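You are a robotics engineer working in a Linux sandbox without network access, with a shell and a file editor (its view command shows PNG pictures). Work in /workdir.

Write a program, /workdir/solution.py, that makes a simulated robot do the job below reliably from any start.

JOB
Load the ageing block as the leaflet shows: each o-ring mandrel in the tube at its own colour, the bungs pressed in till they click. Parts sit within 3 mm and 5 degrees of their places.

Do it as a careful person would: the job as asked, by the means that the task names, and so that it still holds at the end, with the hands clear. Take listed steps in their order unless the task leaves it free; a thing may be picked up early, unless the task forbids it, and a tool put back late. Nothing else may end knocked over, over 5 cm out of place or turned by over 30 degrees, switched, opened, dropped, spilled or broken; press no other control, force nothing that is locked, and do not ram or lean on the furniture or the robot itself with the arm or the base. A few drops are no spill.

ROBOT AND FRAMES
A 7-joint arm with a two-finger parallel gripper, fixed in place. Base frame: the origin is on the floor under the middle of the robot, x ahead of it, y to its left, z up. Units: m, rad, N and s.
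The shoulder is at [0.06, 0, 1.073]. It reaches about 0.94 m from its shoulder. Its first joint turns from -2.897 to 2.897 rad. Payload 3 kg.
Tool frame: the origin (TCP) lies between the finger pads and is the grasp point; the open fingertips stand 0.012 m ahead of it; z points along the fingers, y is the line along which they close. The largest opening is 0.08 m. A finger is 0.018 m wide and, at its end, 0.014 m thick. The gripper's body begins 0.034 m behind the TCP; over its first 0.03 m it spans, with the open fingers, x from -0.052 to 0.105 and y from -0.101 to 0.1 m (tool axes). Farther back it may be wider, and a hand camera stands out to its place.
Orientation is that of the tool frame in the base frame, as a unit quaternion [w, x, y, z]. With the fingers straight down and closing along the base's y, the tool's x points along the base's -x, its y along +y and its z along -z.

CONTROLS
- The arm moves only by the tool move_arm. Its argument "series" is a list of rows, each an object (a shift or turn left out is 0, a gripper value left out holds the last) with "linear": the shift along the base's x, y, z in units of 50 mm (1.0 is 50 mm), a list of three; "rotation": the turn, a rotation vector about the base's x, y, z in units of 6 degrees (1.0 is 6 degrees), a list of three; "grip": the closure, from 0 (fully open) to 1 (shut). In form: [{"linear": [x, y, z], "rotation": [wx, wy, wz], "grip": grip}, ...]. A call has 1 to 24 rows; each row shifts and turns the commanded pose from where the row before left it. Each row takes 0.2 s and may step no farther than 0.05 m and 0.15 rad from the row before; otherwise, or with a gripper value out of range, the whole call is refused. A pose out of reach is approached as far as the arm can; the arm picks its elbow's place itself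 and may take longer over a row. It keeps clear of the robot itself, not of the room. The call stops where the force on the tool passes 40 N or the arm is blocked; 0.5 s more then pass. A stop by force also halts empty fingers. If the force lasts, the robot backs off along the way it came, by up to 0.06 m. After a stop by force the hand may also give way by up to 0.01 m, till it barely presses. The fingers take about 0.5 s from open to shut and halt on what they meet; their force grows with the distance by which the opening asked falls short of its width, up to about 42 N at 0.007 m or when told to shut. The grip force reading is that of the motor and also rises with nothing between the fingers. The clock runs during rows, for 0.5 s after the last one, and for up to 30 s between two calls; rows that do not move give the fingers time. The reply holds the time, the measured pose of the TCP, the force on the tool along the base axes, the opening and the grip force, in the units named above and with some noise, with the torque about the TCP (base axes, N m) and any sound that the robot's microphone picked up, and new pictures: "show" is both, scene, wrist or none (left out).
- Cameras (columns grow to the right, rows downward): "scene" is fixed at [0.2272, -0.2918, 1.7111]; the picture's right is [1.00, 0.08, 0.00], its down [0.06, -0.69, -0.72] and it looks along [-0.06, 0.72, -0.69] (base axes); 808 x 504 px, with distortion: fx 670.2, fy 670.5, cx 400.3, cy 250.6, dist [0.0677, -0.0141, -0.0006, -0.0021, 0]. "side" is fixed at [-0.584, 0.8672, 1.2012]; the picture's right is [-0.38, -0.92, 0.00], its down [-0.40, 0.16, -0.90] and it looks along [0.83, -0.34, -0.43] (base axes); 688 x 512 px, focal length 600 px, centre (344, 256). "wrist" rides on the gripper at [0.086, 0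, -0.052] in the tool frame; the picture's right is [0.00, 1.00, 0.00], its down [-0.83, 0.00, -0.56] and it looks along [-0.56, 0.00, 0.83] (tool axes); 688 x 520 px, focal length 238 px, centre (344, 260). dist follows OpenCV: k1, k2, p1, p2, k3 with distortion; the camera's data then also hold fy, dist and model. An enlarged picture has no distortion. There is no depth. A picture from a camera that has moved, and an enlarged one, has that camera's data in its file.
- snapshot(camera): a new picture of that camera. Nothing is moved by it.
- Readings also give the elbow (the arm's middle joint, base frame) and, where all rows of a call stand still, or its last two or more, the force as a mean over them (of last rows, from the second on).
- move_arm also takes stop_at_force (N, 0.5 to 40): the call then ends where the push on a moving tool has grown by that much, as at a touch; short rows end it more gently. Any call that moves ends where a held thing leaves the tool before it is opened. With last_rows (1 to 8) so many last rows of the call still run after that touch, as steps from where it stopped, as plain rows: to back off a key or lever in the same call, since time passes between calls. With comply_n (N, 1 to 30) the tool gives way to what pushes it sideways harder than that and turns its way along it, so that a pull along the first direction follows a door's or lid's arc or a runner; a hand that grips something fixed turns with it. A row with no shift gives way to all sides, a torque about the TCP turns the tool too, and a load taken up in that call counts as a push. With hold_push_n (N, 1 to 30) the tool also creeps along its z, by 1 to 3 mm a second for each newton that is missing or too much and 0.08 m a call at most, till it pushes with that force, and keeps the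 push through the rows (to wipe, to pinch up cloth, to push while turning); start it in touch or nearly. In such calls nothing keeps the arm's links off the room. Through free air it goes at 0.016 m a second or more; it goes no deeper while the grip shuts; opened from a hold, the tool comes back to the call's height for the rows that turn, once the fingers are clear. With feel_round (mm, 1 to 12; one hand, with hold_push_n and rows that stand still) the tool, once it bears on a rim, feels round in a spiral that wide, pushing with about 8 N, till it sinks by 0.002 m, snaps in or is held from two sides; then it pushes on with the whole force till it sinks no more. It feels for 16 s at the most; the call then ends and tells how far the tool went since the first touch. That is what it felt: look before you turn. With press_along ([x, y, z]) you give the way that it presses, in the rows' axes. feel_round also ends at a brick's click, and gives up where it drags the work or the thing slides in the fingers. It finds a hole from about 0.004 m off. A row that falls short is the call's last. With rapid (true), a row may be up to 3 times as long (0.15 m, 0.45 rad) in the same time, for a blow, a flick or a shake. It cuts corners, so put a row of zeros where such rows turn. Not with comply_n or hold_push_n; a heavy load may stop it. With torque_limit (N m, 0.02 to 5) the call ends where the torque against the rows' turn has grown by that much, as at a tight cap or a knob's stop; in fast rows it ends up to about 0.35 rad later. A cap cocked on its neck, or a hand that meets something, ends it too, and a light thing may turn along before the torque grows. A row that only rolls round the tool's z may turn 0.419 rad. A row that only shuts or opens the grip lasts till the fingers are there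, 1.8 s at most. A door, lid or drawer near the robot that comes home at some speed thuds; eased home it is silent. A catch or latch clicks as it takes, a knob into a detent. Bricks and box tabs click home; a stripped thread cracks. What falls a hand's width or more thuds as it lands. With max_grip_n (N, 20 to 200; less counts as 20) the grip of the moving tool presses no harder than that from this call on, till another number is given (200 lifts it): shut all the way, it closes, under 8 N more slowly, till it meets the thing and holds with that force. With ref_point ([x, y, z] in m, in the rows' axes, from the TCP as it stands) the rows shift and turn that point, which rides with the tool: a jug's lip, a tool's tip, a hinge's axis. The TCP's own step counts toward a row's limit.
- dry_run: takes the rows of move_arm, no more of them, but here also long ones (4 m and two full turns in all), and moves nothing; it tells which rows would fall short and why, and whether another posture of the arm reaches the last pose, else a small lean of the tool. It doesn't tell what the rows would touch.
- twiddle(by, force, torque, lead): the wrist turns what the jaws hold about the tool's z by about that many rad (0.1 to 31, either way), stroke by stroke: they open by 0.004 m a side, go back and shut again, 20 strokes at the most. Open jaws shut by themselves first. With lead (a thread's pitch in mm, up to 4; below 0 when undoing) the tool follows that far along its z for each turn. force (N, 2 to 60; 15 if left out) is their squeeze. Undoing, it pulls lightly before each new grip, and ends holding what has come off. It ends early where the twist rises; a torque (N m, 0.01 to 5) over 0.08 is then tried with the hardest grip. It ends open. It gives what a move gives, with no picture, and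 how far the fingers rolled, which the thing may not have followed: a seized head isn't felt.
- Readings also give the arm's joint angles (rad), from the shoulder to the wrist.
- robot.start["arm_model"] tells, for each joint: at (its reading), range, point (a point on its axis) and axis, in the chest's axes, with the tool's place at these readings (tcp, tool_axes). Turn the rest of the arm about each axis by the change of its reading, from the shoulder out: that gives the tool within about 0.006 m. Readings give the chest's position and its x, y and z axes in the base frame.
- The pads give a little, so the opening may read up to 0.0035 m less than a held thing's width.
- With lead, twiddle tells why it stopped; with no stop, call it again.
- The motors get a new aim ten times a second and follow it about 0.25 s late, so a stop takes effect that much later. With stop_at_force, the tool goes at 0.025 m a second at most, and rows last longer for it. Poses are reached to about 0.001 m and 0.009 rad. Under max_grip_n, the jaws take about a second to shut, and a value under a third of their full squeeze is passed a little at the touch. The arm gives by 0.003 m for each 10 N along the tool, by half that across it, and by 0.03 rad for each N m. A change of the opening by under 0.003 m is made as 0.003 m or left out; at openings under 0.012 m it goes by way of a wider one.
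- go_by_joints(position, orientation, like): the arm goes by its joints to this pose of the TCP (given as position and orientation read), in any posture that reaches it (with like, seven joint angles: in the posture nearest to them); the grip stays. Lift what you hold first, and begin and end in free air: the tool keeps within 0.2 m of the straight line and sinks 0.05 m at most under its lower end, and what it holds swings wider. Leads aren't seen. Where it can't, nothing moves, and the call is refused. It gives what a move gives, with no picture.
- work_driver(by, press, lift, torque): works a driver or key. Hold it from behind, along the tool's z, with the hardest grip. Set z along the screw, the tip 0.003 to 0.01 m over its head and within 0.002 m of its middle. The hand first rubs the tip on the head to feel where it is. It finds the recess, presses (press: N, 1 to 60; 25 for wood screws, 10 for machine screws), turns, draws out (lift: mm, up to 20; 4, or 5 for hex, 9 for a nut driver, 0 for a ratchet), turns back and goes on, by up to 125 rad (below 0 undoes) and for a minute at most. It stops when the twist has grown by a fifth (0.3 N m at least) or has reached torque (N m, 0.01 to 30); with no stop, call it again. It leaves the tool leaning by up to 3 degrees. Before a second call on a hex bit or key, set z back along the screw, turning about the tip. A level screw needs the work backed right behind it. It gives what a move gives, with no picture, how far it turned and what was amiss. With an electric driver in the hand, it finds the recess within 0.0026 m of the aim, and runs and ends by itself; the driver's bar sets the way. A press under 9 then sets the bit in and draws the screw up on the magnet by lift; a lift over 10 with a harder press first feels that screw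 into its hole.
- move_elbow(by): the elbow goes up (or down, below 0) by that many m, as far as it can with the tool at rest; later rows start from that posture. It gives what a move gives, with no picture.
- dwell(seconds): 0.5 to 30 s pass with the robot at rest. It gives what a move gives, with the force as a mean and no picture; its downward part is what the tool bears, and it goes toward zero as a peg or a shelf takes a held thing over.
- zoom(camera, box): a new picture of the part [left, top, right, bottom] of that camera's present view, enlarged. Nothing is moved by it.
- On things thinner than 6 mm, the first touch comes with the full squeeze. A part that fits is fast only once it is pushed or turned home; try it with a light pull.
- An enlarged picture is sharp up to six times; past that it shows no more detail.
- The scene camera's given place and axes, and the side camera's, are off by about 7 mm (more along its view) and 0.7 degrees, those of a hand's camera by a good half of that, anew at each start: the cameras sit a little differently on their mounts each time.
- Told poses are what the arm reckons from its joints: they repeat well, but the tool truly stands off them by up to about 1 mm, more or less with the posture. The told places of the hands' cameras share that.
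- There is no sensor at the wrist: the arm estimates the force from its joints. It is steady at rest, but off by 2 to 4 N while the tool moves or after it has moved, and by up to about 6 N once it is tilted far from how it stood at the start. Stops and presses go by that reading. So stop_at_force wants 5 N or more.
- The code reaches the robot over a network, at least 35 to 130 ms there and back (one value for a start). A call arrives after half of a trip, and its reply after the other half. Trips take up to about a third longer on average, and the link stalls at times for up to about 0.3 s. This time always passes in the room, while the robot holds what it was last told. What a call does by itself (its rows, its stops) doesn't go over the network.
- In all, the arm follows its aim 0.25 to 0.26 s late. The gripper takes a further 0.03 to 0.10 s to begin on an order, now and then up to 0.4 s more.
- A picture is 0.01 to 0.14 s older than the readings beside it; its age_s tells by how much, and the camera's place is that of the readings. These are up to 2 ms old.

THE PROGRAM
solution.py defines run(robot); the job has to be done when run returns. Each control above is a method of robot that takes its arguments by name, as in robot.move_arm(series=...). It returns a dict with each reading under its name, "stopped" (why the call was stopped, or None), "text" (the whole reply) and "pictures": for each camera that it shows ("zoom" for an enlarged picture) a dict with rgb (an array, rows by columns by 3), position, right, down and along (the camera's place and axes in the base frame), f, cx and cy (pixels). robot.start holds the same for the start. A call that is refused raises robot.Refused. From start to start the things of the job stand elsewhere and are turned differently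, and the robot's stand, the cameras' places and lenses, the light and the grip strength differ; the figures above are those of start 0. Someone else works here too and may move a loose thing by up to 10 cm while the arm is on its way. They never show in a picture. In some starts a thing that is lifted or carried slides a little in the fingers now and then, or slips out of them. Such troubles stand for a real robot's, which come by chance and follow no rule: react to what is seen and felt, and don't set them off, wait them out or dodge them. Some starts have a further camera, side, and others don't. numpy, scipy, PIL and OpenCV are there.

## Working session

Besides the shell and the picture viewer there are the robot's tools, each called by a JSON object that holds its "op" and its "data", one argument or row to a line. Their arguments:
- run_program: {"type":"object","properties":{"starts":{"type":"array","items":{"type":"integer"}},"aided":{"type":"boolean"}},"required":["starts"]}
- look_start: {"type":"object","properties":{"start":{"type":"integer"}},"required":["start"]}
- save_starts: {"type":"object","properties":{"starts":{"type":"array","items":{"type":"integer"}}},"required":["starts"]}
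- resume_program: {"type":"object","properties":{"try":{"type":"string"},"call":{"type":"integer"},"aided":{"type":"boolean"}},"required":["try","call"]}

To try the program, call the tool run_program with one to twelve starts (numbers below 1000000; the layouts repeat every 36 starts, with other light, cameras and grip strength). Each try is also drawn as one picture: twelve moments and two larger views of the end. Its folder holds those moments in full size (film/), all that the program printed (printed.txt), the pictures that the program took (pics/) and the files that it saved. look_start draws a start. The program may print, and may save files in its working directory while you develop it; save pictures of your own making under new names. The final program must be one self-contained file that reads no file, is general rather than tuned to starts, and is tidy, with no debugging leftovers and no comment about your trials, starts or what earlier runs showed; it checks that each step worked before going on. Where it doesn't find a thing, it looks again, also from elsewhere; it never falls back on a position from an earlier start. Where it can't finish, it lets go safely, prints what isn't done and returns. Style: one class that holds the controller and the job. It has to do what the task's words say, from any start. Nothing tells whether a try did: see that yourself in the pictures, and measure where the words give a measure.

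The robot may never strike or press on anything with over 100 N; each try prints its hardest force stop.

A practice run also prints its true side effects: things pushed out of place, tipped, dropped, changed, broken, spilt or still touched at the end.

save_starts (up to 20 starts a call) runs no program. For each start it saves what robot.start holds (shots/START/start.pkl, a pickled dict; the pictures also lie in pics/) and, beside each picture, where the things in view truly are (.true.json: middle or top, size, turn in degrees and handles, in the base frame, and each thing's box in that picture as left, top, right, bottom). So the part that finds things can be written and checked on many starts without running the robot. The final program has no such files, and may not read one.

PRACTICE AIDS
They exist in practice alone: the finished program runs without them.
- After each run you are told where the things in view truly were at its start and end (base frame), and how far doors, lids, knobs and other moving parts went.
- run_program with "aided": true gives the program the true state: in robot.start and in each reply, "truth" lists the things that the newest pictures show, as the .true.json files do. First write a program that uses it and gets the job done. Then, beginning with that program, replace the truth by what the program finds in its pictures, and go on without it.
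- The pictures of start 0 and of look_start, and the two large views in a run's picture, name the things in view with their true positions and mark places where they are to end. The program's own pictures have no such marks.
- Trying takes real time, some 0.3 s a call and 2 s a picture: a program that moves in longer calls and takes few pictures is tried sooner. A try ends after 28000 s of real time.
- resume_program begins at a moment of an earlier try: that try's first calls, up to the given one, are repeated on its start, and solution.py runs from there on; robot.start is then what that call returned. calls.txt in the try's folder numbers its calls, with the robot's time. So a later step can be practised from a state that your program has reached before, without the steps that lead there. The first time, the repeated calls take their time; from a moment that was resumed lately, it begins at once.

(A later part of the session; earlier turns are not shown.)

View /tmp/m.png

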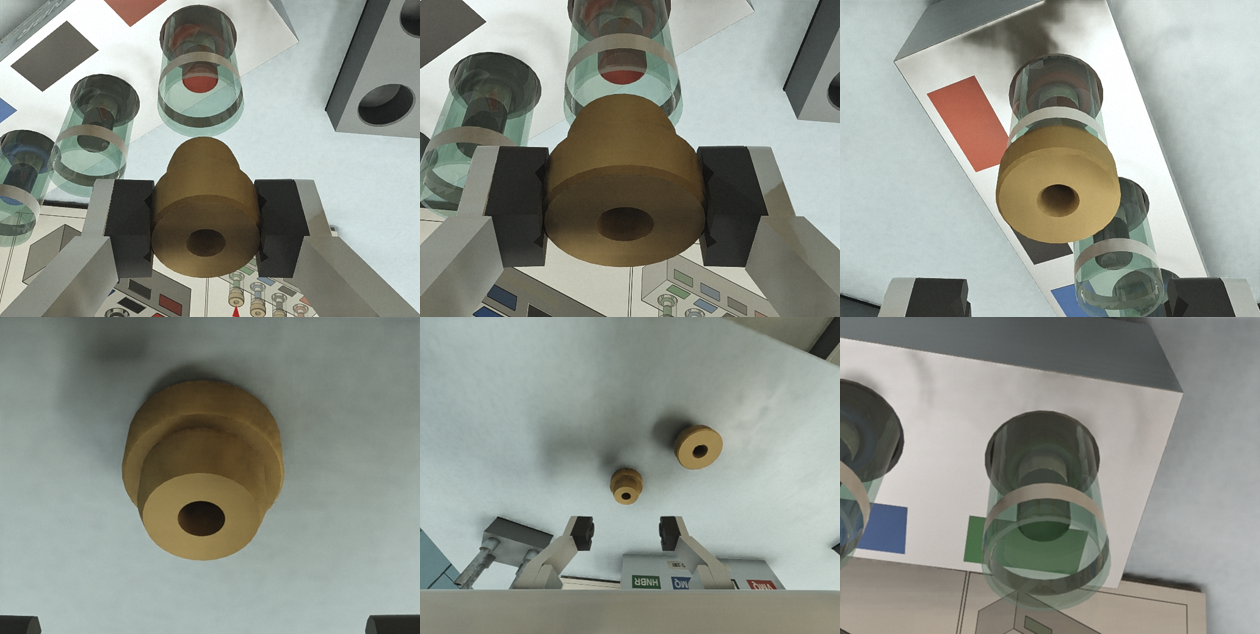

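```bash
cd /workdir && ls && wc -l src/*.py && cat src/10_head.py src/15_parts.py src/20_geom.py src/30_view.py
```

```text
dev
lay.py
mk.sh
pics
runs
shots
solution.py
src
src_old1
start0
   83 src/10_head.py
   43 src/15_parts.py
   56 src/20_geom.py
   93 src/30_view.py
   60 src/35_hand.py
  212 src/40_edges.py
  173 src/45_partfit.py
  173 src/50_spot.py
  115 src/55_plan.py
  628 src/60_ctrl.py
    2 src/90_run.py
 1638 total
"""Loads the tube ageing block: tubes, mandrels by colour, bungs, vent pipes.

Everything is located with the hand camera, which is first calibrated on the block.
Parts are found by their colours and measured by fitting their outlines to edges.
Grasps and paths are chosen against a model of the hand and of what stands on the bench.
A pose is a 4 x 4 matrix; a part's frame has its origin in the foot and z along its axis.
"""
import functools
import itertools
from types import SimpleNamespace as Record

import cv2
import numpy as np
from scipy.optimize import least_squares
from scipy.spatial.transform import Rotation

MM = 0.001
DEG = np.pi / 180
UP = np.array([0.0, 0.0, 1.0])

# The robot.
SHOULDER = np.array([0.06, 0.0, 1.073])
CAMERA_MOUNT = np.array([0.086, 0.0, -0.052])
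FULL_OPENING = 80 * MM
FINGERTIP, FINGER_WIDTH = 12 * MM, 18 * MM
WRIST_BEHIND, WRIST_ASIDE, WRIST_REACH = 0.207, 0.088, 0.705
WRIST_RANGE = (-100 * DEG, 190 * DEG)
ROW_SHIFT, ROW_TURN = 35 * MM, 0.12
GRASP_GAP, RELEASE_GAP = 16 * MM, 8 * MM
LEANS = np.array([0, 12, -12, 24, -24, 32, -32, 39, -39, 45, -45, 50, -50]) * DEG

# The bench's height only guides the first look; the views from above clear the leaflet by this height.
USUAL_BENCH_HEIGHT = 0.73
OVERHEAD = 0.31

# The block; its frame lies in the middle of its top, with x along the stations.
STATIONS = ("red", "black", "blue", "green")
BLOCK_SIZE = np.array([240, 75, 55]) * MM
STATION_X = (np.arange(4) - 1.5) * 57.2 * MM
HOLE_Y, HOLE_RADIUS, HOLE_DEPTH = 9 * MM, 16.8 * MM, 40 * MM
PATCH_Y, PATCH_SIZE = -23.5 * MM, np.array([38, 19]) * MM

# The leaflet's face: width, length up the slope, lean from the vertical.
LEAFLET_WIDTH, LEAFLET_LENGTH, LEAFLET_LEAN = 0.425, 0.303, 30 * DEG

# Which way each material's logarithmic RGB differs from a neutral grey.
TINTS = {
    "red": (0.8, -0.35, -0.45),
    "green": (-0.45, 0.8, -0.35),
    "blue": (-0.7, 0.0, 0.7),
    "black": (-0.4, -0.4, -0.4),
    "rubber": (0.6, 0.2, -0.8),
    "glass": (-0.8, 0.55, 0.25),
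    "band": (0.5, 0.0, -0.5),
    "plain": (0.0, 0.0, 0.0),
}

# Colours as they differ from the bench's: brightness, red over green, yellow over blue; and their spread.
SHADE_AXES = np.array([[1 / 3, 1 / 3, 1 / 3], [1, -1, 0], [0.5, 0.5, -1]], np.float32)
SHADES = {
    "bench": ((-0.05, 0.0, 0.0), (0.2, 0.035, 0.045)),
    "card": ((-0.2, 0.075, 0.135), (0.5, 0.04, 0.055)),
    "slate": ((-0.6, 0.02, 0.04), (0.3, 0.04, 0.045)),
    "glass": ((-0.55, -0.16, 0.02), (0.4, 0.07, 0.08)),
    "rubber": ((-0.25, 0.18, 0.44), (0.35, 0.08, 0.14)),
    "red": ((-0.8, 0.65, 0.52), (0.7, 0.25, 0.22)),
    "green": ((-0.9, -0.35, 0.2), (0.6, 0.17, 0.11)),
    "blue": ((-0.8, -0.22, -0.43), (0.6, 0.14, 0.2)),
    "black": ((-1.6, 0.05, 0.06), (0.55, 0.1, 0.1)),
}

# The square holders of tubes and pipes.
HOLDER_WIDTHS, HOLDER_HEIGHT = {"rack": 110 * MM, "stand": 70 * MM}, 22 * MM
RACK_PITCH, PIPE_PITCH = 62 * MM, 46 * MM

# The grid on which views of the bench are compared.
CELL = 3 * MM

# Setting in: the sideways nudges to try, along the tool's x and y, and how far over its seat a bung is twisted.
NUDGES = np.array([(0, 0), (0, 0), (2, 0), (-2, 0), (0, 2), (0, -2), (4, 0), (-4, 0)]) * MM
TWIST_HEIGHT = 6 * MM


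def o_ring(height):
    """Profile corners of one ring on a mandrel, and of the stem above it."""
    corners = [(9 + 2.4 * np.sin(angle), height - 2.4 * np.cos(angle), "own") for angle in np.arange(-1, 8) * 30 * DEG]
    return [(6.8, height - 1, "own"), *corners, (6.8, height + 1, "plain")]


# The parts are turned shapes, listed in the leaflet's order. A profile runs from the foot to the top:
# radius and height in mm, and the material from there on ("own" is a mandrel's colour).
# hold, width: how far from the foot the fingers take it, and how wide it is there.
# entry, seat: over the block's top, the rim that the foot passes and where the foot ends up.
# body, core: heights at which its shade shows, and within what radius. sure: the least edge support.
# falls: the tilts in degrees at which it may lie. rights: those from which it stands up when let go.
KINDS = {
    "tube": Record(
        profile=[(0, 0, "glass"), (14, 0, "glass"), (15, 1.5, "glass"), (15, 73, "band"), (15, 79, "glass"),
                 (15, 85, "glass"), (0, 85, "glass")],
        length=85 * MM, radius=15 * MM, hold=76 * MM, width=30 * MM, entry=0.0, seat=-40 * MM,
        shade="glass", body=np.array([12, 30, 48, 66]) * MM, core=12 * MM, sure=0.28,
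        falls=(90, 180), rights=(0,)),
    "mandrel": Record(
        profile=[(0, 0, "plain"), (11, 0, "plain"), (12, 1, "plain"), (12, 4.5, "plain"), (6.8, 4.5, "plain"),
                 *o_ring(14.5), *o_ring(26.5), *o_ring(38.5), (6.8, 48, "own"), (6.95, 48.2, "own"),
                 (6.95, 63, "own"), (6.05, 64, "own"), (0, 64, "own")],
        length=64 * MM, radius=12 * MM, hold=62 * MM, width=14 * MM, entry=45 * MM, seat=-36 * MM,
        shade=None, body=np.array([27, 39, 52, 62]) * MM, core=6 * MM, sure=0.45,
        falls=(91,), rights=(0,)),
    "bung": Record(
        profile=[(0, 0, "rubber"), (11, 0, "rubber"), (12.7, 6, "rubber"), (12.7, 12.5, "rubber"),
                 (16.5, 12.5, "rubber"), (16.5, 23, "rubber"), (15.6, 24, "rubber"), (5.65, 24, "rubber"),
                 (4.4, 20, "rubber"), (4.4, 5, "rubber"), (0, 5, "rubber")],
        length=24 * MM, radius=16.5 * MM, hold=22 * MM, width=33 * MM, entry=45 * MM, seat=33 * MM,
        shade="rubber", body=np.array([22]) * MM, core=15 * MM, sure=0.55,
        falls=(90, 70, 180), rights=(0, 10, 20)),
    "pipe": Record(
        profile=[(0, 0, "plain"), (3.2, 0, "plain"), (4, 1.2, "plain"), (4, 17, "plain"), (7, 17, "plain"),
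                 (7, 28, "plain"), (4, 28, "plain"), (4, 62, "plain"), (2.9, 62, "black"), (2.9, 50, "black"),
                 (0, 50, "black")],
        length=62 * MM, radius=7 * MM, hold=52 * MM, width=8 * MM, entry=57 * MM, seat=40 * MM,
        shade="slate", body=np.array([23, 40, 55]) * MM, core=4 * MM, sure=0.5,
        falls=(93, 82), rights=()),
}


def make_pose(position, turn=(0.0, 0.0, 0.0)):
    """The pose with this position and rotation (a matrix or a rotation vector)."""
    pose = np.eye(4)
    pose[:3, :3] = turn if np.ndim(turn) == 2 else Rotation.from_rotvec(turn).as_matrix()
    pose[:3, 3] = position
    return pose


def raised(pose, height):
    return make_pose(UP * height) @ pose


def apply(pose, points):
    return np.asarray(points) @ pose[:3, :3].T + pose[:3, 3]


def unit(vectors):
    vectors = np.asarray(vectors, float)
    return vectors / (np.linalg.norm(vectors, axis=-1, keepdims=True) + 1e-12)


def wrap(angle):
    return (angle + np.pi) % (2 * np.pi) - np.pi


def heading(angle):
    return np.stack([np.cos(angle), np.sin(angle), np.zeros_like(angle)], axis=-1)


def bearing(point):
    """The direction in which a point lies from the shoulder."""
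    return np.arctan2(point[1] - SHOULDER[1], point[0] - SHOULDER[0])


def polar(point):
    """A point's bearing, and its level distance from the shoulder."""
    return bearing(point), np.hypot(*(point - SHOULDER)[:2])


def tool_axes(yaw, lean=0.0):
    """Fingers down and the camera towards yaw; a lean tips the fingers away from the camera."""
    x = heading(yaw)
    upright = np.column_stack([x, np.cross(-UP, x), -UP])
    return upright @ Rotation.from_rotvec([0, -lean, 0]).as_matrix()


def lattice(*axes):
    """All combinations of the given values, one to a row."""
    return np.stack(np.meshgrid(*axes, indexing="ij"), axis=-1).reshape(-1, len(axes))


def span(reach, step):
    count = int(round(reach / step))
    return np.arange(-count, count + 1) * step


def make_view(picture):
    """A picture with its camera; `log` holds the logarithm of its colours, `screens` the boxes that hide things."""
    return Record(
        log=np.log(picture["rgb"].astype(np.float32) + 12),
        eye=np.array(picture["position"], float),
        axes=np.array([picture["right"], picture["down"], picture["along"]], float),
        focal=picture["f"],
        centre=np.array([picture["cx"], picture["cy"]]) - 0.5,
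        radial=np.array(picture.get("dist", (0.0, 0.0)))[:2],
        tool=None,
        screens=[],
        slopes={},
    )


def project(view, points):
    """Pixel coordinates; far outside the picture for points behind the camera."""
    local = (points - view.eye) @ view.axes.T
    flat = local[..., :2] / np.maximum(local[..., 2:], 1e-3)
    if view.radial.any():
        r2 = np.minimum((flat**2).sum(-1, keepdims=True), 1.0)
        flat = flat * (1 + view.radial[0] * r2 + view.radial[1] * r2**2)
    return np.where(local[..., 2:] > 1e-3, flat * view.focal + view.centre, -1e4)


def pixel_size(view, point):
    return max((point - view.eye) @ view.axes[2], 0.02) / view.focal


def in_picture(view, pixels, margin=1):
    height, width = view.log.shape[:2]
    return ((pixels > margin) & (pixels < (width - 1 - margin, height - 1 - margin))).all(-1)


def sample(image, pixels):
    """The image's values at pixels of any shape; zero outside it."""
    flat = np.clip(pixels.reshape(-1, 2), -1e4, 1e4).astype(np.float32)
    padded = np.resize(flat, (len(flat) // 1024 + 1, 1024, 2))
    values = cv2.remap(image, padded, None, cv2.INTER_LINEAR)
    return values.reshape(-1, *image.shape[2:])[: len(flat)].reshape(*pixels.shape[:-1], *image.shape[2:])


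def ramp(value, low, high):
    return np.clip((value - low) / (high - low), 0, 1)


def peaks(score, floor, distance):
    """Indices of a map's local maxima over the floor, best first."""
    size = 2 * distance + 1
    tops = cv2.dilate(score.astype(np.float32), np.ones((size, size), np.uint8))
    found = np.argwhere((score.astype(np.float32) >= tops) & (score > floor))
    kept = []
    for index in found[np.argsort(-score[tuple(found.T)])]:
        if all(np.abs(index - other).max() > distance for other in kept):
            kept.append(index)
    return kept


def block_likeness(view, poses):
    """How well the four patches stand out, each in its colour, from a pale top at each pose."""
    inside = lattice([-11 * MM, 0, 11 * MM], [-3 * MM, 3 * MM], [0.0])
    beside = lattice([-27.5 * MM, 27.5 * MM], [-3 * MM, 3 * MM], [0.0])
    patches = lattice(STATION_X, [PATCH_Y], [0.0])[:, None] + np.vstack([inside, beside])
    points = np.einsum("nij,ksj->nksi", poses[:, :3, :3], patches) + poses[:, None, None, :3, 3]
    pixels = project(view, points)
    colours = sample(view.log, pixels)
    step = colours[:, :, : len(inside)] - colours[:, :, len(inside):].mean(2, keepdims=True)
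    tinted = (step * np.array([TINTS[name] for name in STATIONS])[:, None]).sum(-1)
    likeness = ramp(tinted, 0.05, 0.45) * ramp(-step.mean(-1), 0.1, 0.4)
    return (likeness.mean(2) * in_picture(view, pixels).all(2)).prod(1) ** 0.25


def spot_block(view, height):
    """The likeliest pose of the block's top in one picture, and its likeness."""
    xs = ys = span(1.0, 5 * MM)
    cells = lattice(xs, ys, [height])
    blueness = sample(view.log, project(view, cells)) @ TINTS["blue"]
    blueness = cv2.blur(blueness.reshape(len(xs), len(ys)).astype(np.float32), (3, 3))
    blueness -= cv2.blur(blueness, (15, 15))
    spots = [np.array([xs[i], ys[j], height]) for i, j in peaks(blueness, 0.1, 3)[:40]]
    blue_patch = make_pose([-STATION_X[STATIONS.index("blue")], -PATCH_Y, 0])
    turns = np.array([make_pose([0, 0, 0], UP * yaw) @ blue_patch for yaw in np.arange(0, 360, 2) * DEG])
    best = (0.0, None)
    for spot in spots:
        poses = np.concatenate([make_pose(spot + shift) @ turns for shift in lattice(*[span(4 * MM, 4 * MM)] * 2, [0])])
        likeness = block_likeness(view, poses)
        if likeness.max() > best[0]:
            best = (likeness.max(), poses[likeness >= 0.98 * likeness.max()].mean(0))
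    if best[1] is None:
        return best
    return best[0], make_pose(best[1][:3, 3], UP * np.arctan2(best[1][1, 0], best[1][0, 0]))
```

```bash
cd /workdir && cat src/35_hand.py src/40_edges.py src/45_partfit.py
```

```text
def make_box(pose, low, high):
    """A box by its corners in the frame of a pose; with rows of corners, several boxes."""
    return Record(pose=pose, low=np.array(low, float), high=np.array(high, float))


def hand_box(tool, opening, rows=slice(None)):
    """The hand as boxes, or some of them. The fingers come last."""
    gap = opening / 2 / MM
    boxes = np.array([
        [(-22, -102, -75), (22, 102, -34)],
        [(-33, -102, -122), (33, 102, -75)],
        [(-53, -18, -88), (-22, 18, -41)],
        [(65, -22, -88), (117, 22, -40)],
        [(22, -8, -102), (75, 8, -68)],
        [(-80, -85, -260), (80, 85, -104)],
        [(-11, gap, -34), (11, gap + 27, -14)],
        [(-11, -gap - 27, -34), (11, -gap, -14)],
        [(-10, gap, -14), (10, gap + 19, -5)],
        [(-10, -gap - 19, -14), (10, -gap, -5)],
        [(-9, gap, -5), (9, gap + 14, 12)],
        [(-9, -gap - 14, -5), (9, -gap, 12)],
    ]) * MM
    return make_box(tool, boxes[rows, 0], boxes[rows, 1])


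def tip_box(tool, opening):
    return hand_box(tool, opening, slice(-2, None))


def hand_view(picture, tool, opening, mount):
    """A view of the hand camera, placed by the tool's pose and the calibrated mount."""
    view = make_view(picture)
    view.tool, view.opening, view.told_axes = tool, opening, view.axes
    aim_view(view, mount)
    return view


def aim_view(view, mount):
    view.eye = apply(view.tool, CAMERA_MOUNT + mount[:3])
    view.axes = Rotation.from_rotvec(mount[3:]).as_matrix() @ view.told_axes


def hidden_by(view, box, points):
    """Which points have the box between them and the eye."""
    to_box = np.linalg.inv(box.pose)
    eye = apply(to_box, view.eye)
    rays = (apply(to_box, points) - eye)[..., None, :]
    rays = np.where(np.abs(rays) < 1e-9, 1e-9, rays)
    first, second = (box.low - eye) / rays, (box.high - eye) / rays
    enter, leave = np.minimum(first, second).max(-1), np.maximum(first, second).min(-1)
    return ((enter < leave) & (enter > 0) & (enter < 1)).any(-1)


def hidden_by_hand(view, points):
    if view.tool is None:
        return np.zeros(points.shape[:-1], bool)
    hand = hand_box(view.tool, view.opening + 3 * MM, [0, 6, 7, 8, 9, 10, 11])
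    return hidden_by(view, make_box(view.tool, hand.low - 1 * MM, hand.high + 1 * MM), points)


def make_edges(points, along, outward, tint, weight):
    """Edge samples: place, direction, the side to which the tint fades (no tint: any contrast)."""
    count = len(points)
    return Record(points=np.asarray(points, float), along=np.broadcast_to(along, (count, 3)),
                  outward=np.broadcast_to(outward, (count, 3)), tint=np.broadcast_to(tint, (count, 3)),
                  weight=np.broadcast_to(weight, (count,)))


def join_edges(groups):
    return Record(**{key: np.concatenate([vars(group)[key] for group in groups]) for key in vars(groups[0])})


def some_edges(edges, keep):
    return Record(**{key: value[keep] for key, value in vars(edges).items()})


def unhidden(view, edges, pose, floor=0.0):
    """The edges that are in the picture, not behind the hand or a screen and not under the height `floor`."""
    points = apply(pose, edges.points)
    shows = (points[:, 2] > floor) & in_picture(view, project(view, points), 4) & ~hidden_by_hand(view, points)
    for box in view.screens:
        shows &= ~hidden_by(view, box, points)
    return some_edges(edges, shows)


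def rectangle_edges(middle, size, count, tint, weight):
    """The border of a level rectangle, with so many samples to a side."""
    steps = np.linspace(-0.43, 0.43, count)[:, None]
    return join_edges([make_edges((outward / 2 + steps * np.cross(UP, outward)) * [*size, 0] + middle,
                                  np.cross(UP, outward), outward, tint, weight)
                       for outward in heading(np.arange(4) * 90 * DEG)])


def hole_edges(middle, radius, count, weight):
    radial = heading(np.linspace(0, 2 * np.pi, count, endpoint=False))
    return make_edges(middle + radial * radius, np.cross(UP, radial), radial, unit(TINTS["black"]), weight)


def block_edges(holes=range(4)):
    """The borders of the patches and of the given holes; with holes missing, that of the top as well."""
    groups = [rectangle_edges([x, PATCH_Y, 0], PATCH_SIZE, 9, unit(TINTS["black"]), 1.0) for x in STATION_X]
    groups += [hole_edges([STATION_X[index], HOLE_Y, 0], HOLE_RADIUS, 24, 0.5) for index in holes]
    if len(holes) < 4:
        groups.append(rectangle_edges(np.zeros(3), BLOCK_SIZE[:2], 20, np.zeros(3), 0.4))
    return join_edges(groups)


def edge_normals(view, edges, pose):
    """Where the edges lie in the picture, and their outward normals there."""
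    pixels = project(view, apply(pose, edges.points))
    along = unit(project(view, apply(pose, edges.points + 1e-4 * edges.along)) - pixels)
    normals = along[:, ::-1] * [1, -1]
    outward = project(view, apply(pose, edges.points + 1e-4 * edges.outward)) - pixels
    return pixels, normals * np.where((outward * normals).sum(-1, keepdims=True) < 0, -1, 1)


def contrast(view, blur, pixels, normals, tint):
    """The colour step across and along the expected edges, at a blur given in pixels."""
    blur = round(max(blur, 0.8) * 4) / 4
    if blur not in view.slopes:
        smooth = cv2.GaussianBlur(view.log, (0, 0), blur)
        gain = np.hypot(blur, 1.0) * 2.5 / 8
        view.slopes[blur] = [cv2.Sobel(smooth, -1, *order, scale=gain) for order in ((1, 0), (0, 1))]
    right, down = (sample(slope, pixels) for slope in view.slopes[blur])
    nx, ny = normals[..., :1].astype(np.float32), normals[..., 1:].astype(np.float32)
    tinted = tint.any(-1)
    steps = []
    for step in (-right * nx - down * ny, right * ny - down * nx):
        steps.append(np.where(tinted, np.einsum("...c,...c", step, tint.astype(np.float32)),
                              0.4 * np.sqrt(np.einsum("...c,...c", step, step))))
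    return np.maximum(steps[0], 0), steps[1]


def edge_support(view, edges, poses, blur):
    """For each of some nearby poses, the share of the edges that the picture bears out."""
    middle = poses[len(poses) // 2]
    _, normals = edge_normals(view, edges, middle)
    blur = blur / pixel_size(view, apply(middle, edges.points.mean(0)))
    shares = []
    for chunk in np.array_split(poses, len(poses) // 500 + 1):
        pixels = project(view, edges.points @ chunk[:, :3, :3].transpose(0, 2, 1) + chunk[:, None, :3, 3])
        across, along = contrast(view, blur, pixels, normals, edges.tint)
        shares.append(across**2 / (across**2 + 4 * along**2 + 0.04**2) @ edges.weight)
    return np.concatenate(shares) / edges.weight.sum()


def find_edges(view, edges, pose, reach):
    """The nearest strong edge within reach of each sample: pixels, normals and trust."""
    pixels, normals = edge_normals(view, edges, pose)
    size = pixel_size(view, apply(pose, edges.points.mean(0)))
    reach = max(reach / size, 1.5)
    steps = np.arange(-np.ceil(reach) - 1, np.ceil(reach) + 2)
    line = pixels[:, None] + steps[:, None] * normals[:, None]
    across, along = contrast(view, 0.2 * MM / size, line, normals[:, None], edges.tint[:, None])
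    before, here, after = across[:, :-2], across[:, 1:-1], across[:, 2:]
    trust = (here >= before) * (here > after) * here**2 / (here**2 + 4 * along[:, 1:-1] ** 2 + 0.05**2)
    best = (np.sqrt(here) * trust * np.exp(-((steps[1:-1] / reach) ** 2))).argmax(1)
    before, here, after, trust = (values[np.arange(len(best)), best] for values in (before, here, after, trust))
    offset = steps[1:-1][best] + np.clip(0.5 * (after - before) / (2 * here - before - after + 1e-9), -0.5, 0.5)
    trust = trust * edges.weight * in_picture(view, pixels, reach + 2)
    return pixels + offset[:, None] * normals, normals, trust


def shifted(pose, pivot, twists):
    """The pose moved by each twist: a shift, and a turn about the pivot."""
    moves = np.tile(np.eye(4), (len(twists), 1, 1))
    moves[:, :3, :3] = Rotation.from_rotvec(twists[:, 3:]).as_matrix()
    moves[:, :3, 3] = twists[:, :3] + pivot - moves[:, :3, :3] @ pivot
    return moves @ pose


def snap_to_edges(view, edges, pose, pivot, freedoms, reach):
    """Refines a pose; each row of `freedoms` is a twist of about the size that may be needed."""
    start, amounts = pose, np.zeros(len(freedoms))
    size = pixel_size(view, pivot)
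    for reach in np.geomspace(reach, 0.4 * MM, 4):
        found, normals, trust = find_edges(view, edges, pose, reach)
        scale = max(0.3 * reach, 0.4 * size)
        for _ in range(3):
            trials = shifted(start, pivot, (amounts + np.eye(len(amounts) + 1, len(amounts), -1) * 1e-3) @ freedoms)
            gaps = np.array([((project(view, apply(trial, edges.points)) - found) * normals).sum(1) for trial in trials])
            gaps *= size
            slopes = (gaps[1:] - gaps[0]) * 1e3
            weighted = slopes * trust / (1 + (gaps[0] / scale) ** 2) ** 2 / (0.7 * MM) ** 2
            amounts = amounts - np.linalg.solve(weighted @ slopes.T + np.eye(len(amounts)), weighted @ gaps[0] + amounts)
        pose = shifted(start, pivot, amounts[None] @ freedoms)[0]
    return pose


def shift_along(direction, amount):
    return np.r_[np.asarray(direction) * amount, 0.0, 0.0, 0.0]


def turn_about(axis, amount):
    return np.r_[0.0, 0.0, 0.0, np.asarray(axis) * amount]


def fit_pose(view, edges_at, pose, sweep, freedoms, step=1 * MM):
    """Searches the twists in `sweep` round a pose and refines the best: (pose, edge support)."""
    edges = edges_at(pose)
    if len(edges.points) < 20:
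        return pose, 0.0
    pivot = apply(pose, edges.points.mean(0))
    poses = shifted(pose, pivot, sweep)
    sparse = some_edges(edges, slice(None, None, len(edges.points) // 200 + 1))
    support = edge_support(view, sparse, poses, 0.5 * step)
    ends = edges.points[[edges.points[:, 2].argmin(), edges.points[:, 2].argmax()]]
    places = (ends @ poses[:, :3, :3].transpose(0, 2, 1) + poses[:, None, :3, 3])
    pixels = project(view, places)
    best = (pose, 0.0)
    for _ in range(3):
        index = support.argmax()
        if support[index] <= 0:
            break
        edges = edges_at(poses[index])
        if len(edges.points) >= 20:
            pivot = apply(poses[index], edges.points.mean(0))
            fitted = snap_to_edges(view, edges, poses[index], pivot, freedoms, 1.2 * step)
            best = max(best, (fitted, edge_support(view, edges, fitted[None], 0.25 * MM)[0]), key=lambda pair: pair[1])
        support[np.abs(pixels - pixels[index]).max((1, 2)) * pixel_size(view, pivot) < 1.5 * step] = 0
    return best


LEVEL_FREEDOMS = np.array([shift_along([1, 0, 0], 3 * MM), shift_along([0, 1, 0], 3 * MM)])


def level_sweep(reach, step=1 * MM):
    return lattice(span(reach, step), span(reach, step), *[[0.0]] * 4)


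def fit_block(view, pose, reach, holes=range(4), loose=False):
    """The block's pose from a picture; `loose` also frees its height, for an uncalibrated camera."""
    edges = unhidden(view, block_edges(holes), pose)
    step = max(reach / 8, 1 * MM)
    sweep = lattice(span(reach, step), span(reach, step), [0], [0], [0], span(reach * 4, step * 8))
    freedoms = [*LEVEL_FREEDOMS, turn_about(UP, 2 * DEG)] + [shift_along(UP, 5 * MM)] * loose
    return fit_pose(view, lambda _: edges, pose, sweep, np.array(freedoms), step * (1 + loose))


def calibrate(views, poses):
    """The camera's mount correction and the block's pose, from views of the block and its pose in each."""
    edges = block_edges()
    first = make_pose(np.median([pose[:3, 3] for pose in poses], axis=0), poses[0][:3, :3])
    prior = np.array([4 * MM] * 3 + [0.7 * DEG] * 3 + [20 * MM] * 3 + [3 * DEG])

    def unpack(values):
        values = values * prior
        return values[:6], make_pose(values[6:9] + first[:3, 3], UP * values[9]) @ make_pose([0, 0, 0], first[:3, :3])

    def gaps(values):
        mount, block = unpack(values)
        result = []
        for view, (found, normals, trust) in zip(views, sightings):
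            aim_view(view, mount)
            gap = ((project(view, apply(block, edges.points)) - found) * normals).sum(1)
            result.append(gap * np.sqrt(trust) * pixel_size(view, block[:3, 3]) / (0.5 * MM))
        return np.concatenate(result + [values])

    values = np.zeros(len(prior))
    for reach in (1.5 * MM, 1 * MM, 0.6 * MM):
        sightings = []
        for view, pose in zip(views, poses):
            found, normals, trust = find_edges(view, edges, pose, reach)
            sightings.append((found, normals, trust * ~hidden_by_hand(view, apply(pose, edges.points))))
        values = least_squares(gaps, values, loss="soft_l1", f_scale=0.5).x
        mount, block = unpack(values)
        poses = [block] * len(views)
        for view in views:
            aim_view(view, mount)
    return mount, block


def make_part(kind, pose, colour=None):
    """`station` is set once the part is in the block."""
    return Record(kind=kind, colour=colour, pose=pose, station=None, score=0.0)


def lowest_point(kind, tilt):
    """How far a part that is tilted so far reaches over its foot's middle; negative for under it."""
    return min(height * np.cos(tilt) - radius * abs(np.sin(tilt)) for radius, height, _ in KINDS[kind].profile) * MM


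def rest_pose(kind, point, tilt, yaw):
    """The pose of a part that rests on a level top with its middle over a point, tilted towards yaw."""
    pose = make_pose([0, 0, 0], UP * yaw) @ make_pose([0, 0, 0], [0, tilt, 0])
    pose[:3, 3] = point - pose[:3, 2] * [1, 1, 0] * KINDS[kind].length / 2 - UP * lowest_point(kind, tilt)
    return pose


def part_box(kind, pose):
    radius = KINDS[kind].radius
    return make_box(pose, [[-radius, -radius, 0.0]], [[radius, radius, KINDS[kind].length]])


def axis_point(part, height):
    return apply(part.pose, [0, 0, height])


def middle_of(part):
    return axis_point(part, KINDS[part.kind].length / 2)


def top_of(part):
    return axis_point(part, KINDS[part.kind].length)


def tilt_of(pose):
    return np.arccos(np.clip(pose[2, 2], -1, 1))


def is_lying(pose):
    return abs(pose[2, 2]) < 0.8


def yaw_of(pose):
    return np.arctan2(-pose[0, 1], pose[1, 1])


@functools.cache
def section(kind):
    """A part's cross-section as a mask, by height and radius in steps of 0.1 mm, slightly shrunk."""
    corners = np.array([corner[:2] for corner in KINDS[kind].profile]) * 10 + [0, 10]
    mask = cv2.fillPoly(np.zeros((900, 200), np.uint8), [np.round(corners).astype(np.int32)], 1)
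    return cv2.erode(mask, np.ones((5, 5), np.uint8)).astype(bool)


def meets_part(kind, points, rays):
    """Which rays, from points in the part's frame, run into the part."""
    ways = points[:, None] + unit(rays)[:, None] * np.geomspace(0.6 * MM, 50 * MM, 40)[:, None]
    rows = np.clip(ways[..., 2] * 1e4 + 10.5, 0, 899).astype(int)
    columns = np.clip(np.hypot(ways[..., 0], ways[..., 1]) * 1e4 + 0.5, 0, 199).astype(int)
    return section(kind)[rows, columns].any(1)


def part_edges(part, eye):
    """The edges of a part that show from an eye given in the part's frame."""
    profile = KINDS[part.kind].profile
    corners = np.array([corner[:2] for corner in profile]) * MM
    tints = [np.array(TINTS[part.colour if corner[2] == "own" else corner[2]]) for corner in profile]
    runs = unit(np.diff(corners, axis=0))
    distance, towards = np.hypot(*eye[:2]) + 1e-9, np.arctan2(eye[1], eye[0])
    grazing = corners[:-1, 0] * runs[:, 1] + (eye[2] - corners[:-1, 1]) * runs[:, 0]
    outlines, creases = [], []

    def swept(section_points, radial):
        return radial * section_points[..., :1] + UP * section_points[..., 1:]

    for index, run in enumerate(runs):
        length = np.linalg.norm(corners[index + 1] - corners[index])
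        if abs(grazing[index]) < abs(run[1]) * distance and length > 2 * MM and run[1] > 0:
            shares = np.linspace(0.08, 0.92, int(length / (1.5 * MM)) + 1)[:, None]
            for side in (-1, 1):
                radial = heading(towards + side * np.arccos(grazing[index] / (run[1] * distance)))
                points = swept(corners[index] + shares * length * run, radial)
                outlines.append(make_edges(points, swept(run, radial), radial, unit(tints[index]), 1.0))
        if index == 0:
            continue
        angles = np.linspace(-np.pi, np.pi, max(int(corners[index, 0] / (0.22 * MM)), 28), endpoint=False)
        radial = heading(towards + angles)
        points, along = swept(corners[index], radial), np.cross(UP, radial)
        before, after = (runs[i, 1] * distance * np.cos(angles) > grazing[i] for i in (index - 1, index))
        bend = runs[index - 1, 0] * run[1] - runs[index - 1, 1] * run[0]
        rim = make_edges(points, along, swept(run, radial), unit(tints[index - 1] - tints[index]), 1.0)
        if rim.tint.any() or bend > 0.6:
            creases.append(some_edges(rim, before & after))
        if rim.tint.any() and part.kind == "tube":
            creases.append(some_edges(make_edges(points, along, UP, np.zeros(3), 0.5), ~before & ~after))
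        if bend > 0:
            for facing, outward, tint in ((before & ~after, runs[index - 1], tints[index - 1]),
                                          (after & ~before, -run, tints[index])):
                outlines.append(some_edges(make_edges(points, along, swept(outward, radial), unit(tint), 1.0), facing))
    outline = join_edges(outlines)
    outline.tint[meets_part(part.kind, outline.points, outline.points - eye)] = 0
    edges = join_edges([outline] + creases)
    if part.kind == "tube":
        return edges
    return some_edges(edges, ~meets_part(part.kind, edges.points, eye - edges.points))


def visible_edges(view, part, pose, floor=0.0, squash=1.0):
    """A part's edges in a view, leaving out those under the height `floor` or behind the hand.

    `squash` is the share of its width that the fingers leave it.
    """
    across = pose[:3, :3].T @ view.tool[:3, 1]
    shape = np.eye(3) - (1 - squash) * np.outer(across, across)
    edges = part_edges(part, np.linalg.solve(shape, apply(np.linalg.inv(pose), view.eye)))
    edges.points, edges.along = edges.points @ shape, edges.along @ shape
    return unhidden(view, edges, pose, floor)


def fit_resting(view, part, reach, floor=0.0, rise=0.3 * MM, lean=0.2 * DEG):
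    """A part's pose near where it is believed to be; `rise` and `lean` are the doubts about it."""
    lying = is_lying(part.pose)
    freedoms = [*LEVEL_FREEDOMS, shift_along(UP, rise), turn_about(part.pose[:3, 1], lean + 2 * DEG * lying),
                turn_about(UP, 5 * DEG) if lying else turn_about(part.pose[:3, 0], lean)]
    step = max(0.8 * MM, pixel_size(view, middle_of(part)) * 1.5)
    turns = span(2.5 * reach / KINDS[part.kind].length * lying, 3 * step / KINDS[part.kind].length)
    sweep = lattice(span(reach, step), span(reach, step), span(rise // MM * MM, 1 * MM), [0], [0], turns)
    return fit_pose(view, lambda pose: visible_edges(view, part, pose, floor), part.pose, sweep, np.array(freedoms), step)


def fit_seated(view, part, block, rise=0.3 * MM):
    """The pose of a part in the block, from what shows of it over the thing that it sits in."""
    floor = block[2, 3] + (0.0 if part.kind == "mandrel" else KINDS[part.kind].entry)
    return fit_resting(view, part, 2.5 * MM, floor, rise, 0.5 * DEG)


def fit_held(view, part, grip, across, along, swing):
    """The pose of a part in the fingers, near the pose `grip` in the tool frame.

    The pads leave it free in their plane: to shift across and along its axis, and to swing, by up to these amounts.
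    """
    pose = view.tool @ grip
    x, y, z = pose[:3, :3].T
    squash = min(1.0, (view.opening + 2.5 * MM) / KINDS["bung"].width) if part.kind == "bung" else 1.0
    twists = np.array([shift_along(x, 1.0), shift_along(z, 1.0), turn_about(y, 1.0)])
    sweep = lattice(span(across, 1 * MM), span(along, 1 * MM), span(swing, 2 * MM / KINDS[part.kind].length)) @ twists
    doubts = np.minimum([[across], [along / 4], [swing / 4]], [[2 * MM], [2 * MM], [3 * DEG]])
    freedoms = np.array([*twists * doubts, shift_along(y, 0.5 * MM), turn_about(x, 0.3 * DEG)])
    return fit_pose(view, lambda pose: visible_edges(view, part, pose, squash=squash), pose, sweep, freedoms)


def between_pads(grip):
    """A part's pose in the tool frame once the pads have squared and centred it."""
    axis = unit(grip[:3, 2] * [1, 0, 1])
    return make_pose(grip[:3, 3] * [1, 0, 1], np.column_stack([np.cross([0, 1, 0], axis), [0, 1, 0], axis]))


def follow_grip(view, part, grip):
    """The held part's pose in the tool frame, which was `grip`; a slide counts only if it fits clearly better."""
    pose, support = fit_held(view, part, grip, 3 * MM, 0.4 * MM, 1 * DEG)
    for slide, margin in ((4 * MM, 0.06), (14 * MM, 0.1)):
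        if support < KINDS[part.kind].sure + 0.4 - 2 * margin:
            slid, better = fit_held(view, part, grip, slide, slide, slide * 2 * DEG / MM)
            if better > support + margin:
                pose, support = slid, better
    return np.linalg.inv(view.tool) @ pose


def plumb(tool, grip, foot):
    """The tool's pose, turned no more than needed, that has the held part upright with its foot at a point."""
    return make_pose(foot, UP * yaw_of(tool @ grip)) @ np.linalg.inv(grip)
```

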